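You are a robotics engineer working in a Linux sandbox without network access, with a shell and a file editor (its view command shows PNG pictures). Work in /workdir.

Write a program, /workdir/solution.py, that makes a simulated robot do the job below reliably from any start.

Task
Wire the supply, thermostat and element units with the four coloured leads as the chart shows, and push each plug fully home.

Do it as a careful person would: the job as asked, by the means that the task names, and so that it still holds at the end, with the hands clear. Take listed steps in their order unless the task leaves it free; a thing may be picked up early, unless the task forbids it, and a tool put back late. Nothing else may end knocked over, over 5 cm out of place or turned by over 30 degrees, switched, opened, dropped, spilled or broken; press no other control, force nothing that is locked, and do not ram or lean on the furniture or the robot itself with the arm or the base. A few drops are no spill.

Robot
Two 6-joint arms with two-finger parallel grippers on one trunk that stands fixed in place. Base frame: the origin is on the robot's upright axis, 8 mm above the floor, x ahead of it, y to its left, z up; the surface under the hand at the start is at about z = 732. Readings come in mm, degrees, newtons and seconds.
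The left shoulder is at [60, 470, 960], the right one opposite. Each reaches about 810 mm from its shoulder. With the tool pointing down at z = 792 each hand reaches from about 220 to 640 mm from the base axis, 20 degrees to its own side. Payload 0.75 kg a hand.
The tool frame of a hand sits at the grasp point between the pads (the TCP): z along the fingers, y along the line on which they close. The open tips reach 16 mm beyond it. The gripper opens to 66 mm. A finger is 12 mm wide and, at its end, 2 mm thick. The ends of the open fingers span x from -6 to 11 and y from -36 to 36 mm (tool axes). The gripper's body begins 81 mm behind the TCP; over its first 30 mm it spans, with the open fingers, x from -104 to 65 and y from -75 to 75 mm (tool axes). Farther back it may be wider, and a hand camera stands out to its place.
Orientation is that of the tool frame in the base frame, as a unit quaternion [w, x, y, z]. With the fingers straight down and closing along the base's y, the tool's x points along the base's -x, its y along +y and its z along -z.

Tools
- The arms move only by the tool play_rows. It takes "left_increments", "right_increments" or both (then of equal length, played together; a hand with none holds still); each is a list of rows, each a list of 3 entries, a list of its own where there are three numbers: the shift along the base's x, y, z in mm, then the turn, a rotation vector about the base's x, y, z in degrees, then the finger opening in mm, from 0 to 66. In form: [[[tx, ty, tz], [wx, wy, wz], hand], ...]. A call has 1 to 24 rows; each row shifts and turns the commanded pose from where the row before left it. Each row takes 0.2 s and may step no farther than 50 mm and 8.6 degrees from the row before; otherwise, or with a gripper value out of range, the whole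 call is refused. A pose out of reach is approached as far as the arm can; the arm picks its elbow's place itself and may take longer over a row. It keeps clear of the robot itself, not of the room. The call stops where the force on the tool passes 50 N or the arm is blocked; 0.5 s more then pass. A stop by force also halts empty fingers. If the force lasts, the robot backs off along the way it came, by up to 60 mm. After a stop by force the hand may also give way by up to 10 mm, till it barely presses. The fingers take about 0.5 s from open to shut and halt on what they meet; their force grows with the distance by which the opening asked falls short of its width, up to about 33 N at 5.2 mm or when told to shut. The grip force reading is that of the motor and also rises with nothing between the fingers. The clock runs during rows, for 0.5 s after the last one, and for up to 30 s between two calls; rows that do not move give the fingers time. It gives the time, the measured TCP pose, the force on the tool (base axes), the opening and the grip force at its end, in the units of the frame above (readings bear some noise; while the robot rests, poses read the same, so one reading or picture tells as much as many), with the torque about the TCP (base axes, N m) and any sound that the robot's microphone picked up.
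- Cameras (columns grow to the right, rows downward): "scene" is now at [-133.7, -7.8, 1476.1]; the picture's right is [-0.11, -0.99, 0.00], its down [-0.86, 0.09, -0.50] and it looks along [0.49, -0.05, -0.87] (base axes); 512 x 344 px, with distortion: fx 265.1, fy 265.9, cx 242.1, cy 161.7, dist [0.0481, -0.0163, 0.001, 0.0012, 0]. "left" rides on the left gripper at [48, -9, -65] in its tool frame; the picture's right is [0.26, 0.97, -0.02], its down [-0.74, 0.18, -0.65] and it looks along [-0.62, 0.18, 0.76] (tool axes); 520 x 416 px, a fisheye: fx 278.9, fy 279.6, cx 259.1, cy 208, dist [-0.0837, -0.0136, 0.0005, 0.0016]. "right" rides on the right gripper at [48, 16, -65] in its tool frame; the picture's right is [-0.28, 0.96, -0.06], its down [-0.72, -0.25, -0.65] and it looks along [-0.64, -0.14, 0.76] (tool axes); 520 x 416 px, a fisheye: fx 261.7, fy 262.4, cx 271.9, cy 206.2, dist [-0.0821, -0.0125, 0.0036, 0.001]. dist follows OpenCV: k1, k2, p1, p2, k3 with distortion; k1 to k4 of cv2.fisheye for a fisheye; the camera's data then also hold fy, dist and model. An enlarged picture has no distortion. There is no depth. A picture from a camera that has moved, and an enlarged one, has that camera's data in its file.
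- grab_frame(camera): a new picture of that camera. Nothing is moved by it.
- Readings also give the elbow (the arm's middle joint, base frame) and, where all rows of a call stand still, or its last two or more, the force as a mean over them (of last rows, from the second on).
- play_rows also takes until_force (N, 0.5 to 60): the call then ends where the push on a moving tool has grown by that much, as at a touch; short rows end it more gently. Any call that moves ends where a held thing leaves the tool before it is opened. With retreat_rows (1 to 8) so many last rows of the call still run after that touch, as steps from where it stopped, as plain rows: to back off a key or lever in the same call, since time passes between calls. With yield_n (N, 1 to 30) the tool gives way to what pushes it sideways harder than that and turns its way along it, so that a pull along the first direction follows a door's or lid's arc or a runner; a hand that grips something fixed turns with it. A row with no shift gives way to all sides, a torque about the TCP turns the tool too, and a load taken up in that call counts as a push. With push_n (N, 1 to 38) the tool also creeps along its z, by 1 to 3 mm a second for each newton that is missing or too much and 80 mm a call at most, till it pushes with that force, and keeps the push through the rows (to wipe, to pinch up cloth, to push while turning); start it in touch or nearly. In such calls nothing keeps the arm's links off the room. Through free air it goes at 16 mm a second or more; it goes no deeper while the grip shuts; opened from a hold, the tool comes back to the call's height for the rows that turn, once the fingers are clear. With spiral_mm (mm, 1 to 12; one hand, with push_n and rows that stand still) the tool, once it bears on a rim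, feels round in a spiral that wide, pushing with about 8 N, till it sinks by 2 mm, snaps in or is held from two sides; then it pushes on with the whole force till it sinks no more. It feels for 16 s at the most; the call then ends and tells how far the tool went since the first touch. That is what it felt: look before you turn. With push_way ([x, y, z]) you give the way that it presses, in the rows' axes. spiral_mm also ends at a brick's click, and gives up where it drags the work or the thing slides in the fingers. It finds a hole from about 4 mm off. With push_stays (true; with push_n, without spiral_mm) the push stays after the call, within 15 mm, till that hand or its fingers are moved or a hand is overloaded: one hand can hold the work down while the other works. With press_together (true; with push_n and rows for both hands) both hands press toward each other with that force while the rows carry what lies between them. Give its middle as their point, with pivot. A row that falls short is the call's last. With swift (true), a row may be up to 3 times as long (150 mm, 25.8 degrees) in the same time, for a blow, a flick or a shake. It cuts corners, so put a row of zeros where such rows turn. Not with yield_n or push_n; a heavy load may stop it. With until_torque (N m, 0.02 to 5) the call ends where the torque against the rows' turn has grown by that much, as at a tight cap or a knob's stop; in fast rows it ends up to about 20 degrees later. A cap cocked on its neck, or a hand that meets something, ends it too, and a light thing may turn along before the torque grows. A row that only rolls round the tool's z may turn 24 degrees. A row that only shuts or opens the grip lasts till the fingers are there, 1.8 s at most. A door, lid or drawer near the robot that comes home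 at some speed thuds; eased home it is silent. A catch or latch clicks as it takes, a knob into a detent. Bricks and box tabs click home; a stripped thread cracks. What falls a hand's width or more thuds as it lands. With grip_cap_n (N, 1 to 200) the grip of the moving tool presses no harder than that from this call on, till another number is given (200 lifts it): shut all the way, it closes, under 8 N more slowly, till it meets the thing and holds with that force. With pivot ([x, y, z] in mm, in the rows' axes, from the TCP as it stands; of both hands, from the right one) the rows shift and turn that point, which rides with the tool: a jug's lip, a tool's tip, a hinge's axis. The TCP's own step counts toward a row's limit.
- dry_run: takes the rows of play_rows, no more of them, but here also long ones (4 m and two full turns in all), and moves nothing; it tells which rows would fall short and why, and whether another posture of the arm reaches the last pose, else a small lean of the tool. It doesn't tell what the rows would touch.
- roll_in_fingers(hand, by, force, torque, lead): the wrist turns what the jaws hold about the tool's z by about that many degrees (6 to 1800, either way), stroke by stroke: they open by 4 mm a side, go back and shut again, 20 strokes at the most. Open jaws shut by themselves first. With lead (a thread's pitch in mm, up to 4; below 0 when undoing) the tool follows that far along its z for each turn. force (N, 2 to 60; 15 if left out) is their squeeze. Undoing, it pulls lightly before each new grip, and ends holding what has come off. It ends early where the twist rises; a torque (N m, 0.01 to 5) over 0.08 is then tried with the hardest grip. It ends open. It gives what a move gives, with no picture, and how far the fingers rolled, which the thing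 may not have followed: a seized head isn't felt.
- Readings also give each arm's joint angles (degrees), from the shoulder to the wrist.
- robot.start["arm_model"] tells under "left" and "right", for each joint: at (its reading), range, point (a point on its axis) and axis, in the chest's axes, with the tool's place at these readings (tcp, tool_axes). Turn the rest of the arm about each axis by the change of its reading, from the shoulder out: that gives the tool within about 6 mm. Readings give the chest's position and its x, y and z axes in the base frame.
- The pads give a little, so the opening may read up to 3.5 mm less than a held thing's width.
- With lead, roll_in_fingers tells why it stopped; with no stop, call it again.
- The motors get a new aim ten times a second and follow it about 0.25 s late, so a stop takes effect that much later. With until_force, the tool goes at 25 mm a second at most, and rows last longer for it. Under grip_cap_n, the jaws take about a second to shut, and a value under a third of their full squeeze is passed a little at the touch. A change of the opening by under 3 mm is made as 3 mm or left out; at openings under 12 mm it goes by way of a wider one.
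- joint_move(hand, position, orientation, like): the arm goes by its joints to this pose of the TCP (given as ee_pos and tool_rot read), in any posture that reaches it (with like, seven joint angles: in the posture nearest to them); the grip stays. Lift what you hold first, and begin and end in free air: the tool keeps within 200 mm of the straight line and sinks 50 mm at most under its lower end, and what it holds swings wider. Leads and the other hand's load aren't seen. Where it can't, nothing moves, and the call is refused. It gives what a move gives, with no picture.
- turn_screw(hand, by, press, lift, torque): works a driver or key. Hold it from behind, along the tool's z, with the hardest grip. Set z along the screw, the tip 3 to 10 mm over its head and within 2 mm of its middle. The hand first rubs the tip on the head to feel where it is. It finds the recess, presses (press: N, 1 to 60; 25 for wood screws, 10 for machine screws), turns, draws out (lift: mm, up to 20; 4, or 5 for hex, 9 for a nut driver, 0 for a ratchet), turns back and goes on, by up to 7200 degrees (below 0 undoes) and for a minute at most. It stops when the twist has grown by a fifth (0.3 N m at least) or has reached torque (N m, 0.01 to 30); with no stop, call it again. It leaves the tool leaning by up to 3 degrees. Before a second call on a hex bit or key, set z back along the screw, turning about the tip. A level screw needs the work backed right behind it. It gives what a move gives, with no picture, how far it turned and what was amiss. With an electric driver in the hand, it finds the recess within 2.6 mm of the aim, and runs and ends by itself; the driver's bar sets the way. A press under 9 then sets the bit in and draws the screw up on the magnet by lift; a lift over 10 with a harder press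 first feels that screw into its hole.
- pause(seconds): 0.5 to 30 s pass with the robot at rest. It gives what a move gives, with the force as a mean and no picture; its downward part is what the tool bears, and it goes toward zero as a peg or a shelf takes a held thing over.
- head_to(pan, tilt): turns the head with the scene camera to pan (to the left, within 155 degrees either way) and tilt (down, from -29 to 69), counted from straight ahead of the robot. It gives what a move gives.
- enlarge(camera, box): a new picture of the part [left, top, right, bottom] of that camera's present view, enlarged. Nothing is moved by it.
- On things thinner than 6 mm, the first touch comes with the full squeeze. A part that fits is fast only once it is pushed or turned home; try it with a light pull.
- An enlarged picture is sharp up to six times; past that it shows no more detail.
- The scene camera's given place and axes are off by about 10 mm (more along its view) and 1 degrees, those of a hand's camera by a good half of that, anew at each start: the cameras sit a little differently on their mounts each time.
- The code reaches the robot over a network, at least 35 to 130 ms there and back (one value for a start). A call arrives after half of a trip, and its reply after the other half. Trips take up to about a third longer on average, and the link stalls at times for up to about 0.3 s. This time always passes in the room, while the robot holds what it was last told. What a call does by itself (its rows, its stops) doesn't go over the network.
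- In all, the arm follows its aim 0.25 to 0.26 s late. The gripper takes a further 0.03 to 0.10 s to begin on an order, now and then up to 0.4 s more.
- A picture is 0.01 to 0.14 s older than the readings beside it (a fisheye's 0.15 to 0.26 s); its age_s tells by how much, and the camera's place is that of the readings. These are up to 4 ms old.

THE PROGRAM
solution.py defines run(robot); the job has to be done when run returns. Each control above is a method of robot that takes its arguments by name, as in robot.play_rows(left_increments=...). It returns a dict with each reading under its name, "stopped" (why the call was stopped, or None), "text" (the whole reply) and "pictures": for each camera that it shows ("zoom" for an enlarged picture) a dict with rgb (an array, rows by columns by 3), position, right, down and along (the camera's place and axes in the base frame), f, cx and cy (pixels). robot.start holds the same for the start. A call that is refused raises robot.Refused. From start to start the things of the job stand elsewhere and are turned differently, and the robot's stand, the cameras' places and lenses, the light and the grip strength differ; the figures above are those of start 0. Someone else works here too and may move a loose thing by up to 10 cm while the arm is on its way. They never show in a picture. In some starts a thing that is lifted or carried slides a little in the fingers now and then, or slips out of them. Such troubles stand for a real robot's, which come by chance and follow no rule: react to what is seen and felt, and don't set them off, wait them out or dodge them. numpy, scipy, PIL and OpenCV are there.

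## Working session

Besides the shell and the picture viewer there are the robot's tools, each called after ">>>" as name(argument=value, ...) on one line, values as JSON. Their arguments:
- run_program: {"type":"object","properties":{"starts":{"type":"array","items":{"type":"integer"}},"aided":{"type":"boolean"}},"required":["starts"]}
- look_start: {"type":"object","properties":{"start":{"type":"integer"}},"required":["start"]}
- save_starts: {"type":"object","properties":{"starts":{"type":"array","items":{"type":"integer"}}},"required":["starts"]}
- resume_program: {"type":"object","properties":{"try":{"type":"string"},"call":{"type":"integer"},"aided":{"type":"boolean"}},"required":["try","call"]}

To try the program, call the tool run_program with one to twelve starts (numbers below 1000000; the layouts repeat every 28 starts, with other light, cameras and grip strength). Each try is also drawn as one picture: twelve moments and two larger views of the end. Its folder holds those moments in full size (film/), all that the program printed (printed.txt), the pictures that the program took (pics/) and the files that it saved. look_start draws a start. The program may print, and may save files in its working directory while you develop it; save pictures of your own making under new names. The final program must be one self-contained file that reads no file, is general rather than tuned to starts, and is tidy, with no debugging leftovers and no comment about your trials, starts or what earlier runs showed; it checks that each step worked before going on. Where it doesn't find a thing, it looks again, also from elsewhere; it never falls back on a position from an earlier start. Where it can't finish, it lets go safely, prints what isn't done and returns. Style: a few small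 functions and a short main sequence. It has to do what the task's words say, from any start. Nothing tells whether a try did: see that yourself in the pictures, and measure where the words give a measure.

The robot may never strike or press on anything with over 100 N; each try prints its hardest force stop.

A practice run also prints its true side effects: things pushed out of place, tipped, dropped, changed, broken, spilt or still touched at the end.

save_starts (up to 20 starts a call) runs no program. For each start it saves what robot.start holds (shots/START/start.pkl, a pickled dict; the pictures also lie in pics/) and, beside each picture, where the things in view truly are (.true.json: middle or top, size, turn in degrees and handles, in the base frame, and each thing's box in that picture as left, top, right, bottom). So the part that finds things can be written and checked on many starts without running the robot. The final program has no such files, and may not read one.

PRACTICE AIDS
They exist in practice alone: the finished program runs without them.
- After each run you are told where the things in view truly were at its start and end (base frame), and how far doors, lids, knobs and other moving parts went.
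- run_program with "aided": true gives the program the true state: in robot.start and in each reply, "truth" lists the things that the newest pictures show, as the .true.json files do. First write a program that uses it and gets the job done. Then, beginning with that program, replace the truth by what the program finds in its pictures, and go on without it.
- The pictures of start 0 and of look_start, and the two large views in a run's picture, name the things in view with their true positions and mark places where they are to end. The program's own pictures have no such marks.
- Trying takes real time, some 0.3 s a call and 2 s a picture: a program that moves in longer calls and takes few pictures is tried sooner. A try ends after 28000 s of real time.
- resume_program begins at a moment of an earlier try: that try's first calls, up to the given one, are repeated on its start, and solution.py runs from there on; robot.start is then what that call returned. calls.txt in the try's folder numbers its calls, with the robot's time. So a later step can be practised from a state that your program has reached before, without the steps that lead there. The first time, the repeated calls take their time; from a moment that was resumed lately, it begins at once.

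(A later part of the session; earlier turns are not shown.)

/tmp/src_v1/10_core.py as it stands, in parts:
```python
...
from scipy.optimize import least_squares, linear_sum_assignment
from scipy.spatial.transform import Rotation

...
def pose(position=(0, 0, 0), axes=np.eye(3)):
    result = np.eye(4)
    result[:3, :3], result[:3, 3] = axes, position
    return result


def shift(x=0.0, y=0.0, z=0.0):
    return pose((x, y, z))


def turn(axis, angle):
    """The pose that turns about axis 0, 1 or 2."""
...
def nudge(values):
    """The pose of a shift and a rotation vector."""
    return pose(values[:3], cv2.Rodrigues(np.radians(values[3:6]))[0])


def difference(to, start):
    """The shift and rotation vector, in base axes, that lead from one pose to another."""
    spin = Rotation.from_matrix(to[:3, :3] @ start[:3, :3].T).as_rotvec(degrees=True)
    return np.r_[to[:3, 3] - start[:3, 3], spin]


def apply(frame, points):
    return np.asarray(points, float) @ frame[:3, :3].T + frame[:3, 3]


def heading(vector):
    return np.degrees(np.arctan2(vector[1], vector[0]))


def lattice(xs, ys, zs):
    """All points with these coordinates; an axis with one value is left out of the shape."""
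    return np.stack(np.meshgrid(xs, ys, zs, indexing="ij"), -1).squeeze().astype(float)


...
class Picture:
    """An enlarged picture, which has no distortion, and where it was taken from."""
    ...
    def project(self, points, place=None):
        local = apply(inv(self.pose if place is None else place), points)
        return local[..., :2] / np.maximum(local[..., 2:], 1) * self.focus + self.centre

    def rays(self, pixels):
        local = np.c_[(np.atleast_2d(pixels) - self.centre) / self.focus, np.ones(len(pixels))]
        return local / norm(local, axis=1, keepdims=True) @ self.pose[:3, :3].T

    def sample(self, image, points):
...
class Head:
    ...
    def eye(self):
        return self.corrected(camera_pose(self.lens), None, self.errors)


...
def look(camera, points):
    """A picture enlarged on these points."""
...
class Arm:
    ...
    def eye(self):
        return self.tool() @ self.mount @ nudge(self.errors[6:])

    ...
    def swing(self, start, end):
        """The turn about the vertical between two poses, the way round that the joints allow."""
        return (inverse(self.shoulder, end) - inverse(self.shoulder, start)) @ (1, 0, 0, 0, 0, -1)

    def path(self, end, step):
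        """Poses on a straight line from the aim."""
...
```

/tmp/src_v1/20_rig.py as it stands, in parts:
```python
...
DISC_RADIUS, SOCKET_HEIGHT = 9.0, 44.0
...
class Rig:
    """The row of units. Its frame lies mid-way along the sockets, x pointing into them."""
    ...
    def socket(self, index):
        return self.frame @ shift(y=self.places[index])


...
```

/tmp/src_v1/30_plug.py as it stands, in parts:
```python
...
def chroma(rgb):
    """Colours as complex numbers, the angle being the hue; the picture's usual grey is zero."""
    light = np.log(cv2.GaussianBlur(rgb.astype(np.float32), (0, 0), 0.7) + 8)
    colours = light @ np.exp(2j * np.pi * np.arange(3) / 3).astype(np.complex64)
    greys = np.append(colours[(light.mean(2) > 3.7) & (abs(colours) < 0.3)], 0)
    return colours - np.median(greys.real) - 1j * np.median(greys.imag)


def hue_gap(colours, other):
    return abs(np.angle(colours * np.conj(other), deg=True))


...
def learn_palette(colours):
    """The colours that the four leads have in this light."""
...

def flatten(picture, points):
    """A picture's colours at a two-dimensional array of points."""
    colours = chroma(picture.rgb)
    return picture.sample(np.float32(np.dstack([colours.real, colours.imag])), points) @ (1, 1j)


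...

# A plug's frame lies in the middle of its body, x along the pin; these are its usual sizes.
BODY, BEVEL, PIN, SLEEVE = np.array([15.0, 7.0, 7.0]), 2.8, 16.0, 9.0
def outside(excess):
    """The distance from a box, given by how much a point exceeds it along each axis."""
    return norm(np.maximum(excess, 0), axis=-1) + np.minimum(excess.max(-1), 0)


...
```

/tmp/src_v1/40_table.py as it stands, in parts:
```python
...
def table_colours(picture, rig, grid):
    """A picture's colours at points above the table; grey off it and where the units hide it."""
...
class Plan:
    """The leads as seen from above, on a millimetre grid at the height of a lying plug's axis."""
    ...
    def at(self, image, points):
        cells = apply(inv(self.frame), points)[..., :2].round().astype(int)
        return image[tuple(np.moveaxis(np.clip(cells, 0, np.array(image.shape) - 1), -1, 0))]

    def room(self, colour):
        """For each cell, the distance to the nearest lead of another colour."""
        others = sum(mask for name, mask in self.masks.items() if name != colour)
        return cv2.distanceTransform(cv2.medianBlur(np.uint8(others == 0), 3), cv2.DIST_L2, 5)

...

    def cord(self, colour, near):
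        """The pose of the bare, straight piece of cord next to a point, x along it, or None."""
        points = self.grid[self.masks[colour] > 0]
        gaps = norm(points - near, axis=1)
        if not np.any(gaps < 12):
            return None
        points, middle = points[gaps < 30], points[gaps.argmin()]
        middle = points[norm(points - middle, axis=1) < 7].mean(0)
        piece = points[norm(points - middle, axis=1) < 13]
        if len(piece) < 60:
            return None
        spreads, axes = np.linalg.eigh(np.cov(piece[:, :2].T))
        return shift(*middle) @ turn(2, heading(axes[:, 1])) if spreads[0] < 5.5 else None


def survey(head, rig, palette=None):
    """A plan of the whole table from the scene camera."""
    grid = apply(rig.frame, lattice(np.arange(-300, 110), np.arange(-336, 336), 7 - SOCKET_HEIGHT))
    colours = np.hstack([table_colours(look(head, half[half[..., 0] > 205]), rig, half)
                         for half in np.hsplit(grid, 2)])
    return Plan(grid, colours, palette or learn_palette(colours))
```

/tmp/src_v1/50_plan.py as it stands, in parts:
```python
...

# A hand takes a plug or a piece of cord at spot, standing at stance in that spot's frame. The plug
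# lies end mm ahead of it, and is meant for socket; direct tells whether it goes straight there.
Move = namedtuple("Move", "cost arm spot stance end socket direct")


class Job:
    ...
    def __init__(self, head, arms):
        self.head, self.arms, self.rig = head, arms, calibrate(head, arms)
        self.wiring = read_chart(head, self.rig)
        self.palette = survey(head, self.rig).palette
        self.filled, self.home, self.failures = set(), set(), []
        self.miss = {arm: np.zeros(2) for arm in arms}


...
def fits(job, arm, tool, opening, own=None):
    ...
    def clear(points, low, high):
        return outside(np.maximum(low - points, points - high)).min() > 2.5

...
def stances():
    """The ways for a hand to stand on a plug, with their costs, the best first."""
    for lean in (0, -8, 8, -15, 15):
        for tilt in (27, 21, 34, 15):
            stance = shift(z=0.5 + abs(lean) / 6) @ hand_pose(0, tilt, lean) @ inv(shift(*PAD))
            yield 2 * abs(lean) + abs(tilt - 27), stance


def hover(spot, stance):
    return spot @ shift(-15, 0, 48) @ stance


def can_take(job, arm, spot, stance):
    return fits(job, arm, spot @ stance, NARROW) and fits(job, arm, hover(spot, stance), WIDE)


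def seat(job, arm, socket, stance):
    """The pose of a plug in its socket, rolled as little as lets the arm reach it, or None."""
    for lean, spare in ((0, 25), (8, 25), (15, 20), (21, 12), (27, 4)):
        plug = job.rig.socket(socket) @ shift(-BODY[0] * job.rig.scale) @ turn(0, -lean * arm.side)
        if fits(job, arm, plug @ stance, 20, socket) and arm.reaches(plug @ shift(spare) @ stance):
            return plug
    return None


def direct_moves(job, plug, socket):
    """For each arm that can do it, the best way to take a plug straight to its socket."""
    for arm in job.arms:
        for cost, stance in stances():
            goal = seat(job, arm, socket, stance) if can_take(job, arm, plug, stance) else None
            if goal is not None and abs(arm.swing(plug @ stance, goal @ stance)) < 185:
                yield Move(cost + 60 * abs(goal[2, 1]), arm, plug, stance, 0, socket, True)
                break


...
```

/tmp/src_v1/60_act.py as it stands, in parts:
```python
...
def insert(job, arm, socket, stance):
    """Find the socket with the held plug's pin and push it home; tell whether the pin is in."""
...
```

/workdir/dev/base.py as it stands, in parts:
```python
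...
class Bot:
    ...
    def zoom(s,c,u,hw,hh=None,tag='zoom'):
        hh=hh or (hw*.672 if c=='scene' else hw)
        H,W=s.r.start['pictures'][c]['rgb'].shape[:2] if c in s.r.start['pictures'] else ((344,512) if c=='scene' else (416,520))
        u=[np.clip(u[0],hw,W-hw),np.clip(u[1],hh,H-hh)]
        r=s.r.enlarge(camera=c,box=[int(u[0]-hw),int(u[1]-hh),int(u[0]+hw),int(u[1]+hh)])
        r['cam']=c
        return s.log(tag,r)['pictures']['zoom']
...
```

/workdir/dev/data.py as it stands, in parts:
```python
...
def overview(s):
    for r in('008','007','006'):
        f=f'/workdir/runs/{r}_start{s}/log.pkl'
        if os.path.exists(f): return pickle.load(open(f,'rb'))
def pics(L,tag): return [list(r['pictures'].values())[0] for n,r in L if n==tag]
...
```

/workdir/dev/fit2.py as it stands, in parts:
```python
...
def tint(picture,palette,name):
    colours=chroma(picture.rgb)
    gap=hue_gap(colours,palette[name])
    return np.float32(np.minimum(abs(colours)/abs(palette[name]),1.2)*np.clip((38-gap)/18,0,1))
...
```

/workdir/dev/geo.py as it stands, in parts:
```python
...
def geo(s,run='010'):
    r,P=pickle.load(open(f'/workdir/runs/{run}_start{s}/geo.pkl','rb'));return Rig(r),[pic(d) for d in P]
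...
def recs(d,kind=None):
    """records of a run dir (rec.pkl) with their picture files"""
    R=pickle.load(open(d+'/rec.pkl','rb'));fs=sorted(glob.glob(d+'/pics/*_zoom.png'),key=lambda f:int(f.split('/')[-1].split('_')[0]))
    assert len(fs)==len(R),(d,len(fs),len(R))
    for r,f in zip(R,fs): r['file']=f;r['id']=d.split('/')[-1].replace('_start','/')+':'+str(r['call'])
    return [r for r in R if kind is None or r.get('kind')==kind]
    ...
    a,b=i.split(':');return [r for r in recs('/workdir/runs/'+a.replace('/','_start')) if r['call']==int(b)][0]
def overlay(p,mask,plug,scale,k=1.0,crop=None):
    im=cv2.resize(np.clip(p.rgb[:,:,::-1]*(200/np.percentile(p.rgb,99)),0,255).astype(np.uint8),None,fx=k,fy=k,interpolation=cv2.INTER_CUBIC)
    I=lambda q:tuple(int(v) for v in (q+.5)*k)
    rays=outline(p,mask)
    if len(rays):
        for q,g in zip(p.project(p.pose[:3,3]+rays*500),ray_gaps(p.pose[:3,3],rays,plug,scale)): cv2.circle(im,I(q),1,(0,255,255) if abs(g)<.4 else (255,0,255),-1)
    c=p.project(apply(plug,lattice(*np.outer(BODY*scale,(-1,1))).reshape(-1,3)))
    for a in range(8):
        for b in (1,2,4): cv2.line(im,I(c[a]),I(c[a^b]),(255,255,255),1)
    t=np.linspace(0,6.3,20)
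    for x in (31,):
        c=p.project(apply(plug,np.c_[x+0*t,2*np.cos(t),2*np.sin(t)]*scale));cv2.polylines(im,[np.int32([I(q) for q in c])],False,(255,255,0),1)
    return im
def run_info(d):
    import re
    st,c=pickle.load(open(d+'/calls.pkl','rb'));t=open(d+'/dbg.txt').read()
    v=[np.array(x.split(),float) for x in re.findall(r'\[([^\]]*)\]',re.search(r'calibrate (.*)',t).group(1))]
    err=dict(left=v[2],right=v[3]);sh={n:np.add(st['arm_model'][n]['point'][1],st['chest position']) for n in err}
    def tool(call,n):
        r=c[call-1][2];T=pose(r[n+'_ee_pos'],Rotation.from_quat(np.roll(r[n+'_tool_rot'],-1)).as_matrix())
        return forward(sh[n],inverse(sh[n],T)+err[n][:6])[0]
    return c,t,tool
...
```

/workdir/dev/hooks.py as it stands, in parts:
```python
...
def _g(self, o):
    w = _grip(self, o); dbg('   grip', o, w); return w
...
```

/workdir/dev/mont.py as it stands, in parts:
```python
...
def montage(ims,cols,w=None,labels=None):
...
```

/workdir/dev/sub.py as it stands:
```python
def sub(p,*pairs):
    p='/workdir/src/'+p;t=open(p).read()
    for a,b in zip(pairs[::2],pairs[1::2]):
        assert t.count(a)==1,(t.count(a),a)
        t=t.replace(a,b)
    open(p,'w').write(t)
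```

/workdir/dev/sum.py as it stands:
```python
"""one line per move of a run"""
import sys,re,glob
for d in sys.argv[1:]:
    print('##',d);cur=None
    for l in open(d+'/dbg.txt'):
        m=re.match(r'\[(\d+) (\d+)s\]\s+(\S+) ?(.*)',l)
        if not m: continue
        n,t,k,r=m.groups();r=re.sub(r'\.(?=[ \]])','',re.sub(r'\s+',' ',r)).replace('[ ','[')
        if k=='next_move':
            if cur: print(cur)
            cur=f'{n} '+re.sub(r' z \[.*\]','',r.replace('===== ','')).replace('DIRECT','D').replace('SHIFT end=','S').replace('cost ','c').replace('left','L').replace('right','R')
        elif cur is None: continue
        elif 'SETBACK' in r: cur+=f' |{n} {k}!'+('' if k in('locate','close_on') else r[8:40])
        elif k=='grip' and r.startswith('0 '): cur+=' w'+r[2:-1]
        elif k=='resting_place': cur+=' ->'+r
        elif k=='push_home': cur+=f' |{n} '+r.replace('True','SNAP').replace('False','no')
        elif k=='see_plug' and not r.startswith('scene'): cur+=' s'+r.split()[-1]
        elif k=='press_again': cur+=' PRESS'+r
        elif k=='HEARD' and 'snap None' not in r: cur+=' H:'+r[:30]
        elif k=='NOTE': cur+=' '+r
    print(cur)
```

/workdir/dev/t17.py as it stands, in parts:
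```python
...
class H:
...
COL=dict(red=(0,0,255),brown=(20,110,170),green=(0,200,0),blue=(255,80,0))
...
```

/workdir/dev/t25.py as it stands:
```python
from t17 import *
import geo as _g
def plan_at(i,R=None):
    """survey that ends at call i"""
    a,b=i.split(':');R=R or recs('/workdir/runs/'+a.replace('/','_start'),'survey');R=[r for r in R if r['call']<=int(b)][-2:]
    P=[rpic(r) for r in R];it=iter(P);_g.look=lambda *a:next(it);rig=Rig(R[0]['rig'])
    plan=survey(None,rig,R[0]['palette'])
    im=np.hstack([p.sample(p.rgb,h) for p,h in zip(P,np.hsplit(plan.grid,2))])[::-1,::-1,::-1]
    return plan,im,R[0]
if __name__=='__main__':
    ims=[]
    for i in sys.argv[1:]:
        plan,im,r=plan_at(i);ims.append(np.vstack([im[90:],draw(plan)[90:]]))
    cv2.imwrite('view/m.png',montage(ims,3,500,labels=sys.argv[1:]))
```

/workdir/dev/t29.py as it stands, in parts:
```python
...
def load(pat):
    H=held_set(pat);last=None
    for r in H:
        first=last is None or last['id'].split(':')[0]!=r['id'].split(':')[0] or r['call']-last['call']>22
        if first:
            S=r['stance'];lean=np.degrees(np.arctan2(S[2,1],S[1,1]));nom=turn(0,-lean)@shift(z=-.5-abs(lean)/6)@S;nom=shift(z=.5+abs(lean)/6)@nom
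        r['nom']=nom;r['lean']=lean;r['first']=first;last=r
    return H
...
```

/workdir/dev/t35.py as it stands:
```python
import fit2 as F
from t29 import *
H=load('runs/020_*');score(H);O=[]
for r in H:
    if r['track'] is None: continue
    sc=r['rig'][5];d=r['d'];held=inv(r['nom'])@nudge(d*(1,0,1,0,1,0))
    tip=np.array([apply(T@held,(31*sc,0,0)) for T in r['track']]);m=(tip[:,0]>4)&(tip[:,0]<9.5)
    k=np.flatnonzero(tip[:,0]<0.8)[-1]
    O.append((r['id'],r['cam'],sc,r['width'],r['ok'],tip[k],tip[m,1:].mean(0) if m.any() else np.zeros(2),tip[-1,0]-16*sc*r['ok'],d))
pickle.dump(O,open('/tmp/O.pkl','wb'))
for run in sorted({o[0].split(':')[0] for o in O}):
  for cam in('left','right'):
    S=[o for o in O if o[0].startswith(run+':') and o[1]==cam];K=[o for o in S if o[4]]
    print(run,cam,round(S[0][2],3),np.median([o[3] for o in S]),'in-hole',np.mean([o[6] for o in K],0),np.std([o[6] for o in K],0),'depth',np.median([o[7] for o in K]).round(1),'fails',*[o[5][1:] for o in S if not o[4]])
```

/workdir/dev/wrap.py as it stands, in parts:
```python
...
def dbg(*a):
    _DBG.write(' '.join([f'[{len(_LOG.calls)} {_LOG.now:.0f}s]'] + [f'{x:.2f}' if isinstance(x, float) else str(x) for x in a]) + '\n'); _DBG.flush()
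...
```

```bash
cd /workdir && ls src dev/t35.py && diff -rq src /tmp/src_v1; python3 - <<'E'
import re
t=open('runs/020_start7/dbg.txt').read()
print(len(t))
E
python3 dev/sum.py runs/020_start7 runs/020_start6; cat dev/e10.py | head -40; cat dev/replay.py
```

```text
dev/t35.py

src:
10_core.py
20_rig.py
30_plug.py
40_table.py
50_plan.py
60_act.py
42005
## runs/020_start7
77 green 7 R D [404 -266 747 -96] c83 s0.71 w12.2 s0.50 |110 SNAP [-0.96 -1.25 0.08]
118 brown 0 L D [456 167 747 99] c106 s0.81 w12.2 s0.38 |146 no [-12.75 -0.94 -1.51] s0.48 |161 no [-13.03 -1.53 -1.22] s0.60 |176 no [-12.67 -1.33 -3.76] s0.60 |191 no [-12.67 0.81 -2.55] s0.61 |206 no [-12.66 1.67 -1.44] s0.60 |221 no [-12.65 -1.11 0.63] s0.58 |236 no [-12.54 -3.87 -0.99] s0.59 |251 no [-12.58 -3.01 -1.88] s0.61 ->[398 198 747 90]
266 brown 0 L D [399 202 747 69] c85 s0.84 w12.2 s0.65 |300 SNAP [1.51 -0.63 -1.35]
309 brown 3 L D [418 -80 747 -60] c50 s0.82 w12.2 s0.78 |342 SNAP [0.86 -0.1 -1.48]
352 green 2 L D [307 167 747 120] c108 s0.87 w12.2 s0.28 ->[418 158 747 -0]
381 green 2 L D [413 161 747 36] c51 s0.82 w12.2 s0.67 |419 SNAP [6.14 -0.27 -1.7 ]
429 red 5 R D [297 -100 747 -90] c110 s0.82 w12.2 s0.44 |455 no [-15.38 0.72 -0.64] s0.45 |469 no [-15.39 1.32 -0.61] s0.58 |483 no [-15.24 1.31 -1.96] s0.65 |497 no [-15.64 3.23 -2.33] s0.60 |511 no [-14.88 2.63 -0.18] s0.59 |525 no [-15.44 0.49 0.37] s0.61 |549 SNAP [-0.27 -2.28 -0.25]
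559 red 4 R D [286 87 747 111] c83 s0.64 w12.2 s0.49 |595 SNAP [1.14 0.02 -0.1 ]
605 blue 6 R S0 [246 -214 747 -96] c324 s0.86 w12.2 ->[315 -201 747 -90]
629 blue 6 R D [316 -203 747 -87] c105 s0.73 w12.2 s0.55 |663 SNAP [-0.16 -1.23 -0.27]
673 blue 1 L S52 [251 149 747 109] c302 w2.5 ->[317 127 747 90]
697 blue 1 L D [327 180 747 72] c73 s0.83 w12.2 s0.70 |730 SNAP [0.93 -0.23 -1.75]
## runs/020_start6
83 green 2 L D [519 211 753 42] c86 s0.83 w13.2 |94 close_on!
100 brown 0 L D [406 242 753 93] c99 s0.84 w12.1 s0.66 |135 SNAP [1.1 -0.15 -0.71]
143 brown 3 L D [453 -74 753 -72] c63 s0.79 w12.1 s0.63 |176 SNAP [0.73 -0.96 -0.92]
185 green 7 R D [342 -191 753 -99] c111 |188 locate!
196 blue 1 L D [328 261 753 108] c118 s0.84 w12.1 s0.61 |228 SNAP [0.97 -0.12 -0.59]
237 blue 6 R D [269 -153 753 -105] c116 s0.42 w13.1 s0.34 ->[388 -157 753 -92]
265 blue 6 R D [389 -161 753 -87] c70 s0.83 w12.1 s0.60 |301 SNAP [0.94 -0.21 -0.77]
311 red 4 L D [369 180 753 93] c123 s0.84 w12.1 s0.61 |346 SNAP [-0.08 -1.58 -1.15]
356 red 5 R D [311 -186 753 -111] c105 s0.83 w13.1 s0.62 |391 SNAP [2.14 -0.58 -1.31]
401 green 7 R D [342 -191 753 -99] c221 |404 locate!
413 green 2 L S66 [486 192 753 56] c262 |416 locate!
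425 green 2 L S80 [479 181 753 62] c269 w5.1 |436 close_on!
446 green 2 L D [522 248 753 57] c268 |449 locate!
458 green 2 L S52 [494 204 753 58] c272 w2.8 ->[436 236 753 28]
483 green 7 R D [338 -152 753 -87] c112 s0.81 w12.0 s0.61 |516 SNAP [0.95 -0.2 -1.11]
526 green 2 L D [466 193 753 27] c53 s0.83 w12.6 s0.66 |553 no [-12.58 -1.18 -1.06] s0.70 |568 no [-14.03 -2.95 -2.58] s0.71 |582 no [-13.55 -2 -4.45] s0.67 |596 no [-13.68 -0.36 -3.73] s0.71 |617 SNAP [1.77 -0.03 -0.61]
def run(robot):
    print(robot.start['left_ee_pos'])
    for k in range(8):
        r=robot.play_rows(left_increments=[[[1.6,1.1,.55],[-.04,-.1,.125],0]]*4,until_force=60)
        print(r['left_ee_pos'],r['left_ft_force'],r.get('heard'),r['stopped'])
        if r['stopped']: break
"""Offline replay of a logged run: ns=load(path); ns['run'](Fake(dir))"""
import sys,glob,pickle,cv2,numpy as np
class End(BaseException): pass
class Fake:
    class Refused(Exception): pass
    def __init__(s,d,stop=10**9,out=None,rec="/dev/null"):
        s.start,s.log=pickle.load(open(d+'/calls.pkl','rb'));s.i=0;s.stop=stop;s.dbgfile=out or sys.stdout;s.recfile=rec
        fs=sorted([f for f in glob.glob(d+'/pics/*.png') if not f.split('/')[-1].startswith('000_')],key=lambda f:int(f.split('/')[-1].split('_')[0]))
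        idx=[i for i,c in enumerate(s.log) if c[2].get('pictures')]
        s.files=dict(zip(idx,fs[len(fs)-len(idx):] if len(fs)>=len(idx) else fs))
    def reply(s,i):
        r=s.log[i][2]
        return {**r,'pictures':{k:{**v,'rgb':cv2.imread(s.files[i])[:,:,::-1].copy()} for k,v in r['pictures'].items()}}
    def __getattr__(s,name):
        def call(**kw):
            if s.i>=min(s.stop,len(s.log)): raise End('end')
            n,k,r=s.log[s.i]
            if n!=name or set(k)!=set(kw): raise End(f'diverged at {s.i}: {name} vs {n}')
            s.i+=1
            if 'refused' in r: raise s.Refused(r['refused'])
            return s.reply(s.i-1)
        return call
def load(path='/workdir/solution.py'):
    ns={'__name__':'sol'};exec(compile(open(path).read(),path,'exec'),ns);return ns
def play(ns,d,**kw):
    try: ns['run'](Fake(d,**kw))
    except End as e: print(e)
if __name__=='__main__': play(load(sys.argv[2] if len(sys.argv)>2 else sys.argv[1]+'/solution.py'),sys.argv[1])
```

```bash
cd /workdir && python3 - <<'E'
import sys;sys.path.insert(0,'dev')
from sub import sub
t=open('src/30_plug.py').read()
i=t.index("# A plug's frame lies in the middle")
t=t[:i]+'''# A plug's frame lies in the middle of its body, x along the pin. These are its usual sizes, and
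# points on its two parts: the rounded body and the tapering sleeve behind it.
BODY, BEVEL, PIN = np.array([15.0, 7.0, 7.0]), 2.8, 16.0
BALL = np.array([p / norm(p) for p in itertools.product(range(-2, 3), repeat=3) if any(p)])
RING = np.array([turn(0, angle)[:3, 1] for angle in range(0, 360, 15)])
PARTS = ((lattice(*np.outer(BODY - BEVEL, (-1, 1)))[..., None, :] + BEVEL * BALL).reshape(-1, 3),
         np.vstack([4.55 * RING - (15, 0, 0), 2.85 * RING - (24, 0, 0)]))


def outline(picture, plug, scale):
    """Evenly spaced points, in a plug's frame, of its outline, and the picture's ways outward."""
    pixels = [np.float32(picture.project(apply(plug, part * scale))) for part in PARTS]
    hulls, result = [cv2.convexHull(part, returnPoints=False)[:, 0] for part in pixels], []
    for own, other in ((0, 1), (1, 0)):
        loop = np.c_[PARTS[own] * scale, pixels[own]][np.append(hulls[own], hulls[own][0])]
        length = np.r_[0, norm(np.diff(loop[:, 3:], axis=0), axis=1).cumsum()]
        stops = np.arange(0, length[-1], 0.7 * picture.zoom(plug))
        loop = np.transpose([np.interp(stops, length, column) for column in loop.T])
        out = (np.roll(loop, -1, 0) - np.roll(loop, 1, 0))[:, :2:-1] * (1, -1)
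        shown = [cv2.pointPolygonTest(pixels[other][hulls[other]], pixel, False) < 0
                 for pixel in loop[:, 3:]]
        result.append(np.c_[loop[:, :3], out / norm(out, axis=1, keepdims=True)][shown])
    return np.hsplit(np.vstack(result), [3])


def fit_plug(picture, shade, guess, spread, scale):
    """The plug's pose near a guess whose outline suits the edges of a tint, and how well it does.

    Poses are drawn again and again from around the best ones, on ever sharper edges.
    """
    random, mean, scatter = np.random.default_rng(0), np.zeros(6), 2 * np.eye(6)
    for reach in np.geomspace(2 + spread[1] / 4, 0.3, 12) * picture.zoom(guess):
        points, out = outline(picture, guess @ nudge(mean * spread), scale)
        draws = random.multivariate_normal(mean, scatter, 400)
        pixels = picture.project([apply(guess @ nudge(draw * spread), points) for draw in draws])
        soft = cv2.GaussianBlur(shade, (0, 0), reach / 2)
        inner, outer = (cv2.remap(soft, np.float32(pixels + side * out), None, cv2.INTER_LINEAR,
                                  borderMode=cv2.BORDER_REPLICATE) for side in (-reach, reach))
        match = ((inner - outer) / (0.4 + abs(inner - outer))).mean(1)
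        best = np.argsort(0.006 * (draws ** 2).sum(1) - match)[:40]
        mean, scatter = draws[best].mean(0), 0.8 * np.cov(draws[best].T) + 0.25 * scatter
    return guess @ nudge(mean * spread), match[best].mean()
'''
open('src/30_plug.py','w').write(t)
sub('30_plug.py','''def flatten(picture, points):''','''def tint(picture, colour):
    """How strongly each pixel of a picture shows a colour."""
    colours = chroma(picture.rgb)
    likeness = np.clip((38 - hue_gap(colours, colour)) / 18, 0, 1)
    return np.float32(np.minimum(abs(colours / colour), 1.2) * likeness)


def flatten(picture, points):''')
sub('10_core.py','''    def rays(self, pixels):
        local = np.c_[(np.atleast_2d(pixels) - self.centre) / self.focus, np.ones(len(pixels))]
        return local / norm(local, axis=1, keepdims=True) @ self.pose[:3, :3].T
''','''    def zoom(self, place):
        """Pixels a millimetre at a pose."""
        return self.focus / norm((place - self.pose)[:3, 3])
''','''from scipy.spatial.transform''','''from scipy.sparse.csgraph import dijkstra, minimum_spanning_tree
from scipy.spatial.transform''')
t=open('src/40_table.py').read()
a,b=t.index("    def room(self"),t.index("    def cord(self")
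t=t[:a]+'''    def others(self, colour):
        return np.uint8(sum(mask for name, mask in self.masks.items() if name != colour) > 0)

    def room(self, colour, thickness=3):
        """For each cell, the distance to the nearest part of another lead that is so thick."""
        free = cv2.medianBlur(1 - self.others(colour), 2 * thickness - 3)
        return cv2.distanceTransform(free, cv2.DIST_L2, 5)

    def plugs(self, colour):
        """Rough poses of the plugs of a colour, the plainest first."""
        dense, result = cv2.GaussianBlur(np.float32(self.masks[colour]), (0, 0), 5), []
        peaks = (dense == cv2.dilate(dense, np.ones((25, 25)))) & (dense > 0.52)
        found = [self.plug_near(colour, point) for point in self.grid[peaks]]
        for match, plug in sorted(found, key=lambda pair: -pair[0]):
            if match > 0.95 and all(norm((plug - other)[:3, 3]) > 12 for other in result):
                result.append(plug)
        return result

    def plug_near(self, colour, point):
        """How well a plug fits near a point, and its pose; other cords may lie over it."""
        own = self.masks[colour]
        maybe = own + 0.5 * self.others(colour)
        zones = ((maybe, 1.0, lattice(np.arange(-14, 15, 2), np.arange(-6, 7, 2), 0)),
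                 (maybe, 0.4, lattice(np.arange(-33, -16, 2), (-1.5, 0, 1.5), 0)),
                 (own, -0.3, lattice(np.arange(19, 28, 2), np.arange(-6, 7, 2), 0)),
                 (own, -0.3, lattice(np.arange(-30, -18, 2), (-8, -6, 6, 8), 0)),
                 (own, -0.5, lattice(np.arange(-14, 15, 4), (-12, -10, 10, 12), 0)))
        offsets, found = lattice(range(-8, 9, 2), range(-4, 5), 0).reshape(-1, 1, 1, 3), []
        for yaw in range(0, 360, 5):
            frame = shift(*point) @ turn(2, yaw)
            match = sum(weight * self.at(image, apply(frame, offsets + zone)).mean((1, 2))
                        for image, weight, zone in zones)
            found.append((match.max(), frame @ pose(offsets[match.argmax()].ravel())))
        return max(found, key=lambda pair: pair[0])

    def trace(self, colour, start):
        """Points all over a lead, and how far each lies from a start by way of the lead."""
        shown = cv2.medianBlur(self.masks[colour], 5)[::3, ::3] > 0
        points = np.vstack([start, self.grid[::3, ::3][shown][:2500]])
        gaps = norm(points - points[:, None], axis=2) + 0.01
        links = np.where(gaps < 10, gaps, minimum_spanning_tree(gaps).toarray())
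        return points, dijkstra(links, directed=False, indices=0)

'''+t[b:]
open('src/40_table.py','w').write(t)
E
cat > dev/t36.py <<'E'
"""plug detection on the 28 layouts and on run surveys; caches plans"""
from t25 import *
import geo as _g,os
def layouts():
    if not os.path.exists('/tmp/plans.pkl'):
        RG=pickle.load(open('dev/rigs.pkl','rb'));P=[]
        for s in range(28):
            L=overview(s);rig=Rig(RG[s]);_g.look=lambda h,pts:Picture(pics(L,'half')[int(pts[...,1].mean()<rig.values[1])],H())
            p=survey(None,rig);P.append((rig.values,p.palette,p.masks))
        pickle.dump(P,open('/tmp/plans.pkl','wb'))
    for v,pal,m in pickle.load(open('/tmp/plans.pkl','rb')):
        rig=Rig(v);grid=apply(rig.frame,lattice(np.arange(-300,110),np.arange(-336,336),7-SOCKET_HEIGHT))
        p=Plan.__new__(Plan);p.grid,p.palette,p.masks=grid,pal,m;p.frame=shift(*grid[0,0])@turn(2,rig.yaw);yield rig,p
def cands(p,name,C):
    im=None
    for c in p.masks:
        dense=cv2.GaussianBlur(np.float32(p.masks[c]),(0,0),5);peaks=(dense==cv2.dilate(dense,np.ones((25,25))))&(dense>.52)
        for q in p.grid[peaks]:
            m,F=p.plug_near(c,q)
            if im is None:
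                im=np.full(p.grid.shape[:2]+(3,),40,np.uint8)
                for k,v in p.masks.items(): im[v>0]=COL[k]
            t=p.at(im,apply(F,lattice(np.arange(45,-45,-.75),np.arange(45,-45,-.75),0))).copy();cv2.rectangle(t,(51,40),(69,80),(255,255,255),1);C.append((m,name+c[:2],t))
if __name__=='__main__':
    C=[]
    for s,(rig,p) in enumerate(layouts()): cands(p,str(s),C)
    for d in sorted(glob.glob(sys.argv[1])):
        R=recs(d,'survey')
        for r in R[5::4]: cands(plan_at(r['id'],R)[0],r['id'][4:],C)
    C.sort(key=lambda c:c[0]);print(len(C),np.array([c[0] for c in C])[::5])
    S=C[:72];cv2.imwrite('view/m.png',montage([c[2] for c in S],12,120,labels=[f'{c[0]:.2f} {c[1]}' for c in S]))
E
python3 - <<'E'
t=open('/workdir/dev/geo.py').read()
a,b=t.index('def overlay('),t.index('def run_info')
t=t[:a]+'''def overlay(p,plug,scale,k=1.0):
    im=np.clip(p.rgb[:,:,::-1]*(220/np.percentile(p.rgb,99)),0,255).astype(np.uint8);im=cv2.resize(im,None,fx=k,fy=k,interpolation=cv2.INTER_CUBIC)
    I=lambda q:tuple(int(v) for v in (q+.5)*k)
    for q in p.project(apply(plug,outline(p,plug,scale)[0])): cv2.circle(im,I(q),1,(255,255,255),-1)
    cv2.polylines(im,[np.int32([I(q) for q in p.project(apply(plug,(2*RING+(31,0,0))*scale))])],True,(255,255,0),1)
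    c=p.project(apply(plug,lattice((-28,34),(-10,10),(-9,9)).reshape(-1,3)))*k;h=np.ptp(c,axis=0).max()
    return cv2.getRectSubPix(im,(int(h),int(h)),tuple(map(float,(c.max(0)+c.min(0))/2)))
'''+t[b:]
open('/workdir/dev/geo.py','w').write(t)
E
time python3 dev/t36.py 'runs/020_*'
```

```text
Traceback (most recent call last):
  File "/workdir/dev/t36.py", line 26, in <module>
    for s,(rig,p) in enumerate(layouts()): cands(p,str(s),C)
                                           ~~~~~^^^^^^^^^^^^
  File "/workdir/dev/t36.py", line 23, in cands
    t=p.at(im,apply(F,lattice(np.arange(45,-45,-.75),np.arange(45,-45,-.75),0))).copy();cv2.rectangle(t,(51,40),(69,80),(255,255,255),1);C.append((m,name+c[:2],t))
      ~~~~^^^^^^^^^^^^^^^^^^^^^^^^^^^^^^^^^^^^^^^^^^^^^^^^^^^^^^^^^^^^^^^^^^^^^^
  File "/workdir/src/40_table.py", line 25, in at
    return image[tuple(np.moveaxis(np.clip(cells, 0, np.array(image.shape) - 1), -1, 0))]
                                   ~~~~~~~^^^^^^^^^^^^^^^^^^^^^^^^^^^^^^^^^^^^^
ValueError: operands could not be broadcast together with shapes (120,120,2) () (3,) 

real	0m3.703s
user	0m3.025s
sys	0m0.523s
```

View /workdir/view/m.png

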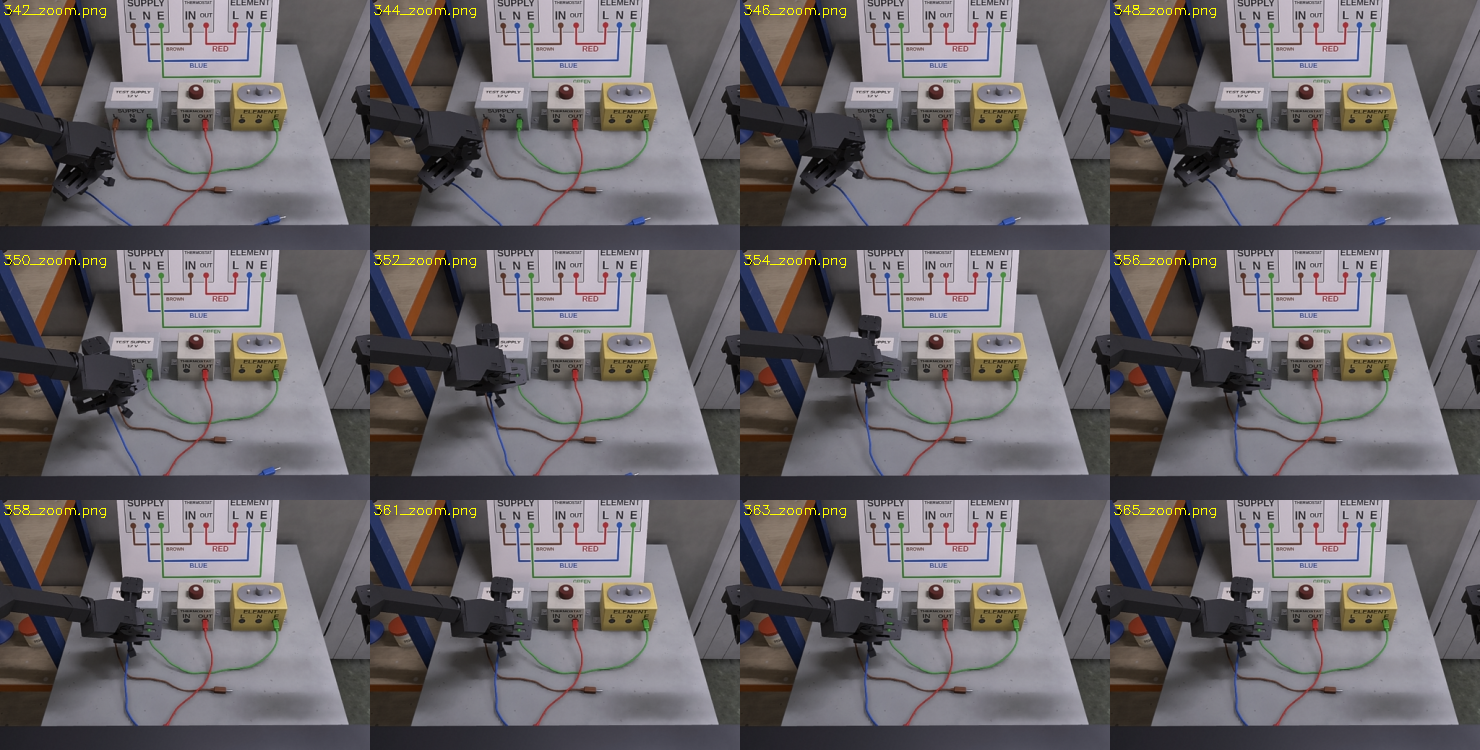

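```bash
cd /workdir && sed -i 's/np.array(image.shape) - 1/np.array(image.shape[:2]) - 1/' src/40_table.py && rm view/m.png && time python3 dev/t36.py 'runs/020_*'
```

```text
439 [0.46 0.46 0.76 0.93 1.01 1.05 1.12 1.18 1.2  1.21 1.22 1.23 1.24 1.25 1.26 1.26 1.27 1.27 1.28 1.28 1.28 1.29 1.29 1.3  1.3  1.3  1.31 1.31 1.31 1.32 1.32 1.33 1.33 1.34 1.34 1.34 1.34 1.35 1.35
 1.35 1.35 1.36 1.36 1.36 1.36 1.36 1.37 1.37 1.37 1.37 1.37 1.37 1.37 1.37 1.37 1.38 1.38 1.38 1.38 1.38 1.38 1.38 1.38 1.38 1.38 1.38 1.38 1.39 1.39 1.39 1.39 1.39 1.39 1.39 1.39 1.39 1.39 1.39
 1.39 1.39 1.39 1.4  1.4  1.4  1.4  1.4  1.4  1.4 ]
real	0m53.109s
user	0m52.552s
sys	0m0.329s
```

View /workdir/view/m.png

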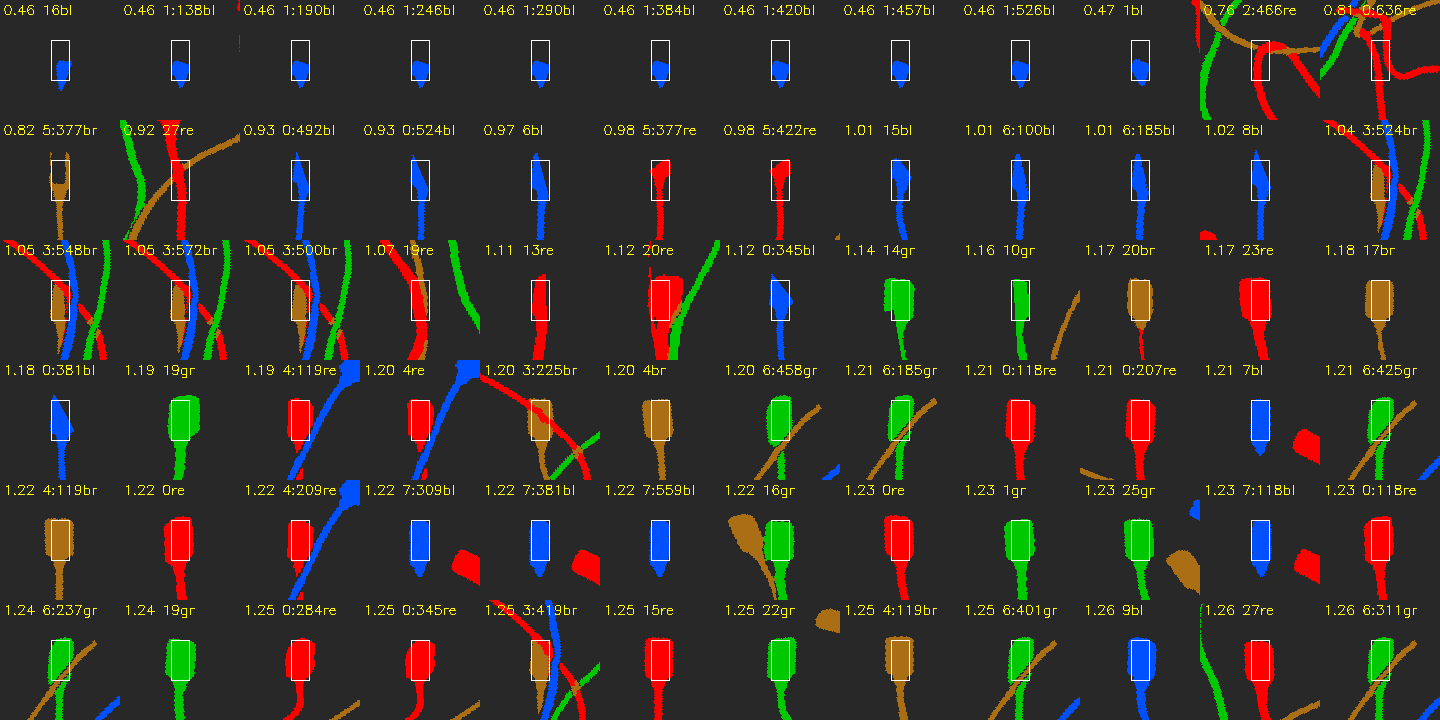

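```bash
cd /workdir && python3 - <<'E'
import sys;sys.path.insert(0,'dev')
from sub import sub
sub('40_table.py','(maybe, 1.0, lattice(np.arange(-14, 15, 2), np.arange(-6, 7, 2), 0))','(maybe, 1.0, lattice(np.arange(-15, 16, 2), np.arange(-9, 10, 2), 0))',
 '(-12, -10, 10, 12)','(-14, -12, 12, 14)','match > 0.95','match > 0.93',
 '''    def room(self, colour, thickness=3):
        """For each cell, the distance to the nearest part of another lead that is so thick."""
        free = cv2.medianBlur(1 - self.others(colour), 2 * thickness - 3)''','''    def room(self, colour, thickness=1):
        """For each cell, the distance to the nearest part of another lead that is thicker."""
        free = cv2.medianBlur(1 - self.others(colour), 2 * thickness + 1)''')
t=open('src/40_table.py').read()
t=t[:t.index('def survey(')]+'''def survey(cameras, rig, palette=None):
    """A plan of the table, its right half seen by one camera and its left half by the other."""
    grid = apply(rig.frame, lattice(np.arange(-300, 110), np.arange(-336, 336), 7 - SOCKET_HEIGHT))
    colours = np.hstack([table_colours(look(camera, half[half[..., 0] > 205]), rig, half)
                         for camera, half in zip(cameras, np.hsplit(grid, 2))])
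    return Plan(grid, colours, palette or learn_palette(colours))
'''
open('src/40_table.py','w').write(t)

t=open('src/50_plan.py').read()
t=t[:t.index('def direct_moves(')]+'''def direct_moves(job, plug, end):
    """For each arm that can do it, the best way to take a plug straight to its socket."""
    for arm in job.arms:
        for cost, stance in stances():
            held = squared(stance)
            goal = seat(job, arm, end.socket, held) if can_take(job, arm, plug, stance) else None
            if goal is not None and abs(arm.swing(plug @ stance, goal @ held)) < 185:
                yield Move(cost + 60 * abs(goal[2, 1]), arm, plug, stance, 0, end, True)
                break


def shifting_moves(job, spot, gap, end):
    """For each arm that can do it, the best way to take hold of a lead to lay it elsewhere."""
    for arm in job.arms:
        for (cost, stance), yaw in itertools.product(stances(), (0, 180)):
            if can_take(job, arm, spot, turn(2, yaw) @ stance):
                cost += 160 + yaw / 6 + gap / 2 - 0.05 * arm.side * job.rig.places[end.socket]
                yield Move(cost, arm, spot, turn(2, yaw) @ stance, gap, end, False)
                break


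def anchors(job, colour):
    """The sockets in which a lead already sits."""
    return [job.rig.points[i] for i in job.filled if job.wiring[i] == colour]


def loose_ends(job, plan, colour):
    """The ends of a lead that are in no socket yet."""
    empty = [i for i, name in enumerate(job.wiring) if name == colour and i not in job.filled]
    ends = [(plug[:3, 3], plug) for plug in plan.plugs(colour)[:len(empty)]] if empty else []
    shown = plan.grid[cv2.medianBlur(plan.masks[colour], 5) > 0]
    while len(shown) and len(ends) < len(empty):
        known = anchors(job, colour) + [place for place, _ in ends] + [shown[len(shown) // 2]]
        points, along = plan.trace(colour, known[0])
        ends.append((points[along.argmax()], None))
    ends.sort(key=lambda end: -end[0][1])
    return [End(colour, socket, *end) for socket, end in zip(empty, ends)]


def cord_spots(job, plan, end):
    """Free pieces of cord that lie on the table, each with the length of lead from an end."""
    points, along = plan.trace(end.colour, end.place)
    free = plan.at(plan.room(end.colour), points) > 11
    for anchor in anchors(job, end.colour):
        free &= along < along[norm(points - anchor, axis=1).argmin()] - 100
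    for gap in range(38, 330, 12):
        for point in points[free & (abs(along - gap) < 3)][:1]:
            spot, toward = plan.cord(end.colour, point), points[abs(along - gap + 20).argmin()]
            if spot is not None:
                yield spot @ turn(2, 0 if spot[:3, 0] @ (toward - point) > 0 else 180), gap


def clearance(plan, end, xs, ys, thickness=1):
    """How near other leads come to these points of a plug."""
    return plan.at(plan.room(end.colour, thickness), apply(end.plug, lattice(xs, ys, 0))).min()


def end_moves(job, plan, end):
    """The moves that bring an end of a lead into its socket, or nearer to that."""
    tugs = (move for spot, gap in cord_spots(job, plan, end)
            for move in shifting_moves(job, spot, gap, end))
    yield from itertools.islice(tugs, 8)
    if end.plug is not None and clearance(plan, end, (-5, 0, 5), (-11, 11), 7) > 2:
        crowding = (8 * max(6 - clearance(plan, end, (-5, 0, 5), (-11, 11)), 0)
                    + 10 * max(4 - clearance(plan, end, range(-20, 32, 2), 0), 0))
        for move in (*direct_moves(job, end.plug, end), *shifting_moves(job, end.plug, 0, end)):
            yield move._replace(cost=move.cost + crowding)


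def lead_moves(job, plan, colour):
    """The moves for a lead. A lead that is begun is finished first. Leads near the units go before
    others come to hang over them, and of two ends that one which leaves less slack behind it."""
    ends = loose_ends(job, plan, colour)
    depths = [(job.rig.points[0] - end.place) @ job.rig.way for end in ends]
    for end, other in zip(ends, ends[::-1]):
        waiting = 300 + np.interp(min(depths), (0, 190, 320), (0, 300, 330))
        slack = norm(end.place - other.place) - norm(job.rig.points[end.socket] - other.place)
        for move in end_moves(job, plan, end):
            repeats = sum(earlier.end.colour == colour and norm((move.spot - earlier.spot)[:, 3]) < 15
                          for earlier in job.tried)
            extra = 0 if end is other else waiting + 0.7 * max(slack + 30, 0)
            yield move._replace(cost=move.cost + extra + 110 * repeats)


def next_move(job, plan):
    moves = [move for colour in job.palette for move in lead_moves(job, plan, colour)]
    return min(moves, key=lambda move: move.cost, default=None)


def layings(job, move):
    """Places at which to lay what a move holds, each with a cost and the plug's pose after it."""
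    for x, y in itertools.product(range(-220, -70, 20), range(-260, 261, 20)):
        place = job.rig.frame @ shift(x, y, 7 - SOCKET_HEIGHT)
        if move.gap < 70 and move.end.plug is not None:
            for yaw in range(-90, 91, 30):
                plug = place @ turn(2, yaw)
                way = norm(plug[:3, 3] - move.end.place)
                yield abs(way - 70) / 12 + abs(yaw) / 20, plug @ shift(-move.gap), plug
        else:
            back = move.end.place - place[:3, 3]
            spot = shift(*place[:3, 3]) @ turn(2, heading(back))
            plug = spot @ shift(min(move.gap, norm(back)))
            depth = (job.rig.points[0] - plug[:3, 3]) @ job.rig.way
            yield abs(norm(back) - move.gap - 110) / 5 + abs(depth - 150) / 3, spot, plug


def resting_place(job, plan, move):
    """Where to lay down what a move has taken, so that its plug comes to lie free and in reach."""
    room, places, second_best = plan.room(move.end.colour), [], []
    for cost, spot, plug in layings(job, move):
        cost += norm(difference(spot, move.spot)[3:]) / 15
        cost -= min(plan.at(room, apply(plug, lattice((-30, -15, 0, 15, 30), 0, 0))).min(), 30)
        for anchor in anchors(job, move.end.colour):
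            span = max(norm(job.rig.points[move.end.socket] - anchor) + 30, 240) - move.gap
            cost += 3 * max(norm(spot[:3, 3] - anchor) - max(norm(move.spot[:3, 3] - anchor), span), 0)
        places.append((cost, spot, plug))
    for _, spot, plug in sorted(places, key=lambda place: place[0]):
        if (can_take(job, move.arm, spot, move.stance)
                and abs(move.arm.swing(move.spot @ move.stance, spot @ move.stance)) < 185):
            second_best.append(spot)
            if move.gap >= 70 or move.end.plug is None or all(
                    any(direct_moves(job, shift(y=y) @ plug @ turn(2, yaw), move.end))
                    for y, yaw in itertools.product((-15, 15), (-25, 25))):
                return spot
    return (second_best + [move.spot])[0]
'''
open('src/50_plan.py','w').write(t)
sub('50_plan.py','''# A hand takes a plug or a piece of cord at spot, standing at stance in that spot's frame. The plug
# lies end mm ahead of it, and is meant for socket; direct tells whether it goes straight there.
Move = namedtuple("Move", "cost arm spot stance end socket direct")
''','''# A loose end of a lead: the socket it is meant for, where it is, and its plug's pose if that shows.
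End = namedtuple("End", "colour socket place plug")

# A hand takes a lead at spot, gap mm from an end, standing at stance in that spot's frame; direct
# tells whether the plug goes straight to its socket.
Move = namedtuple("Move", "cost arm spot stance gap end direct")
''','''survey(head, self.rig).palette
        self.filled, self.home, self.failures = set(), set(), []
        self.miss = {arm: np.zeros(2) for arm in arms}''','''survey([head, head], self.rig).palette
        self.filled, self.home, self.tried = set(), set(), []''',
'''        return outside(np.maximum(low - points, points - high)).min() > 2.5''','''        return norm(points - np.clip(points, low, high), axis=1).min() > 2.5''',
'''def hover(spot''','''def squared(stance):
    """A stance after the plug has turned flat against the shut fingers."""
    plug = inv(stance)
    return inv(shift(plug[0, 3], 0, plug[2, 3]) @ turn(1, heading((plug[0, 0], -plug[2, 0]))))


def hover(spot''',
'''job.rig.socket(socket) @ shift(-BODY[0] * job.rig.scale) @ turn(0, -lean * arm.side)''','''seated(job, socket) @ turn(0, -lean * arm.side)''',
'''def seat(job,''','''def seated(job, socket):
    return job.rig.socket(socket) @ shift(-BODY[0] * job.rig.scale)


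def seat(job,''')
E
echo ok
```

```text
ok
```

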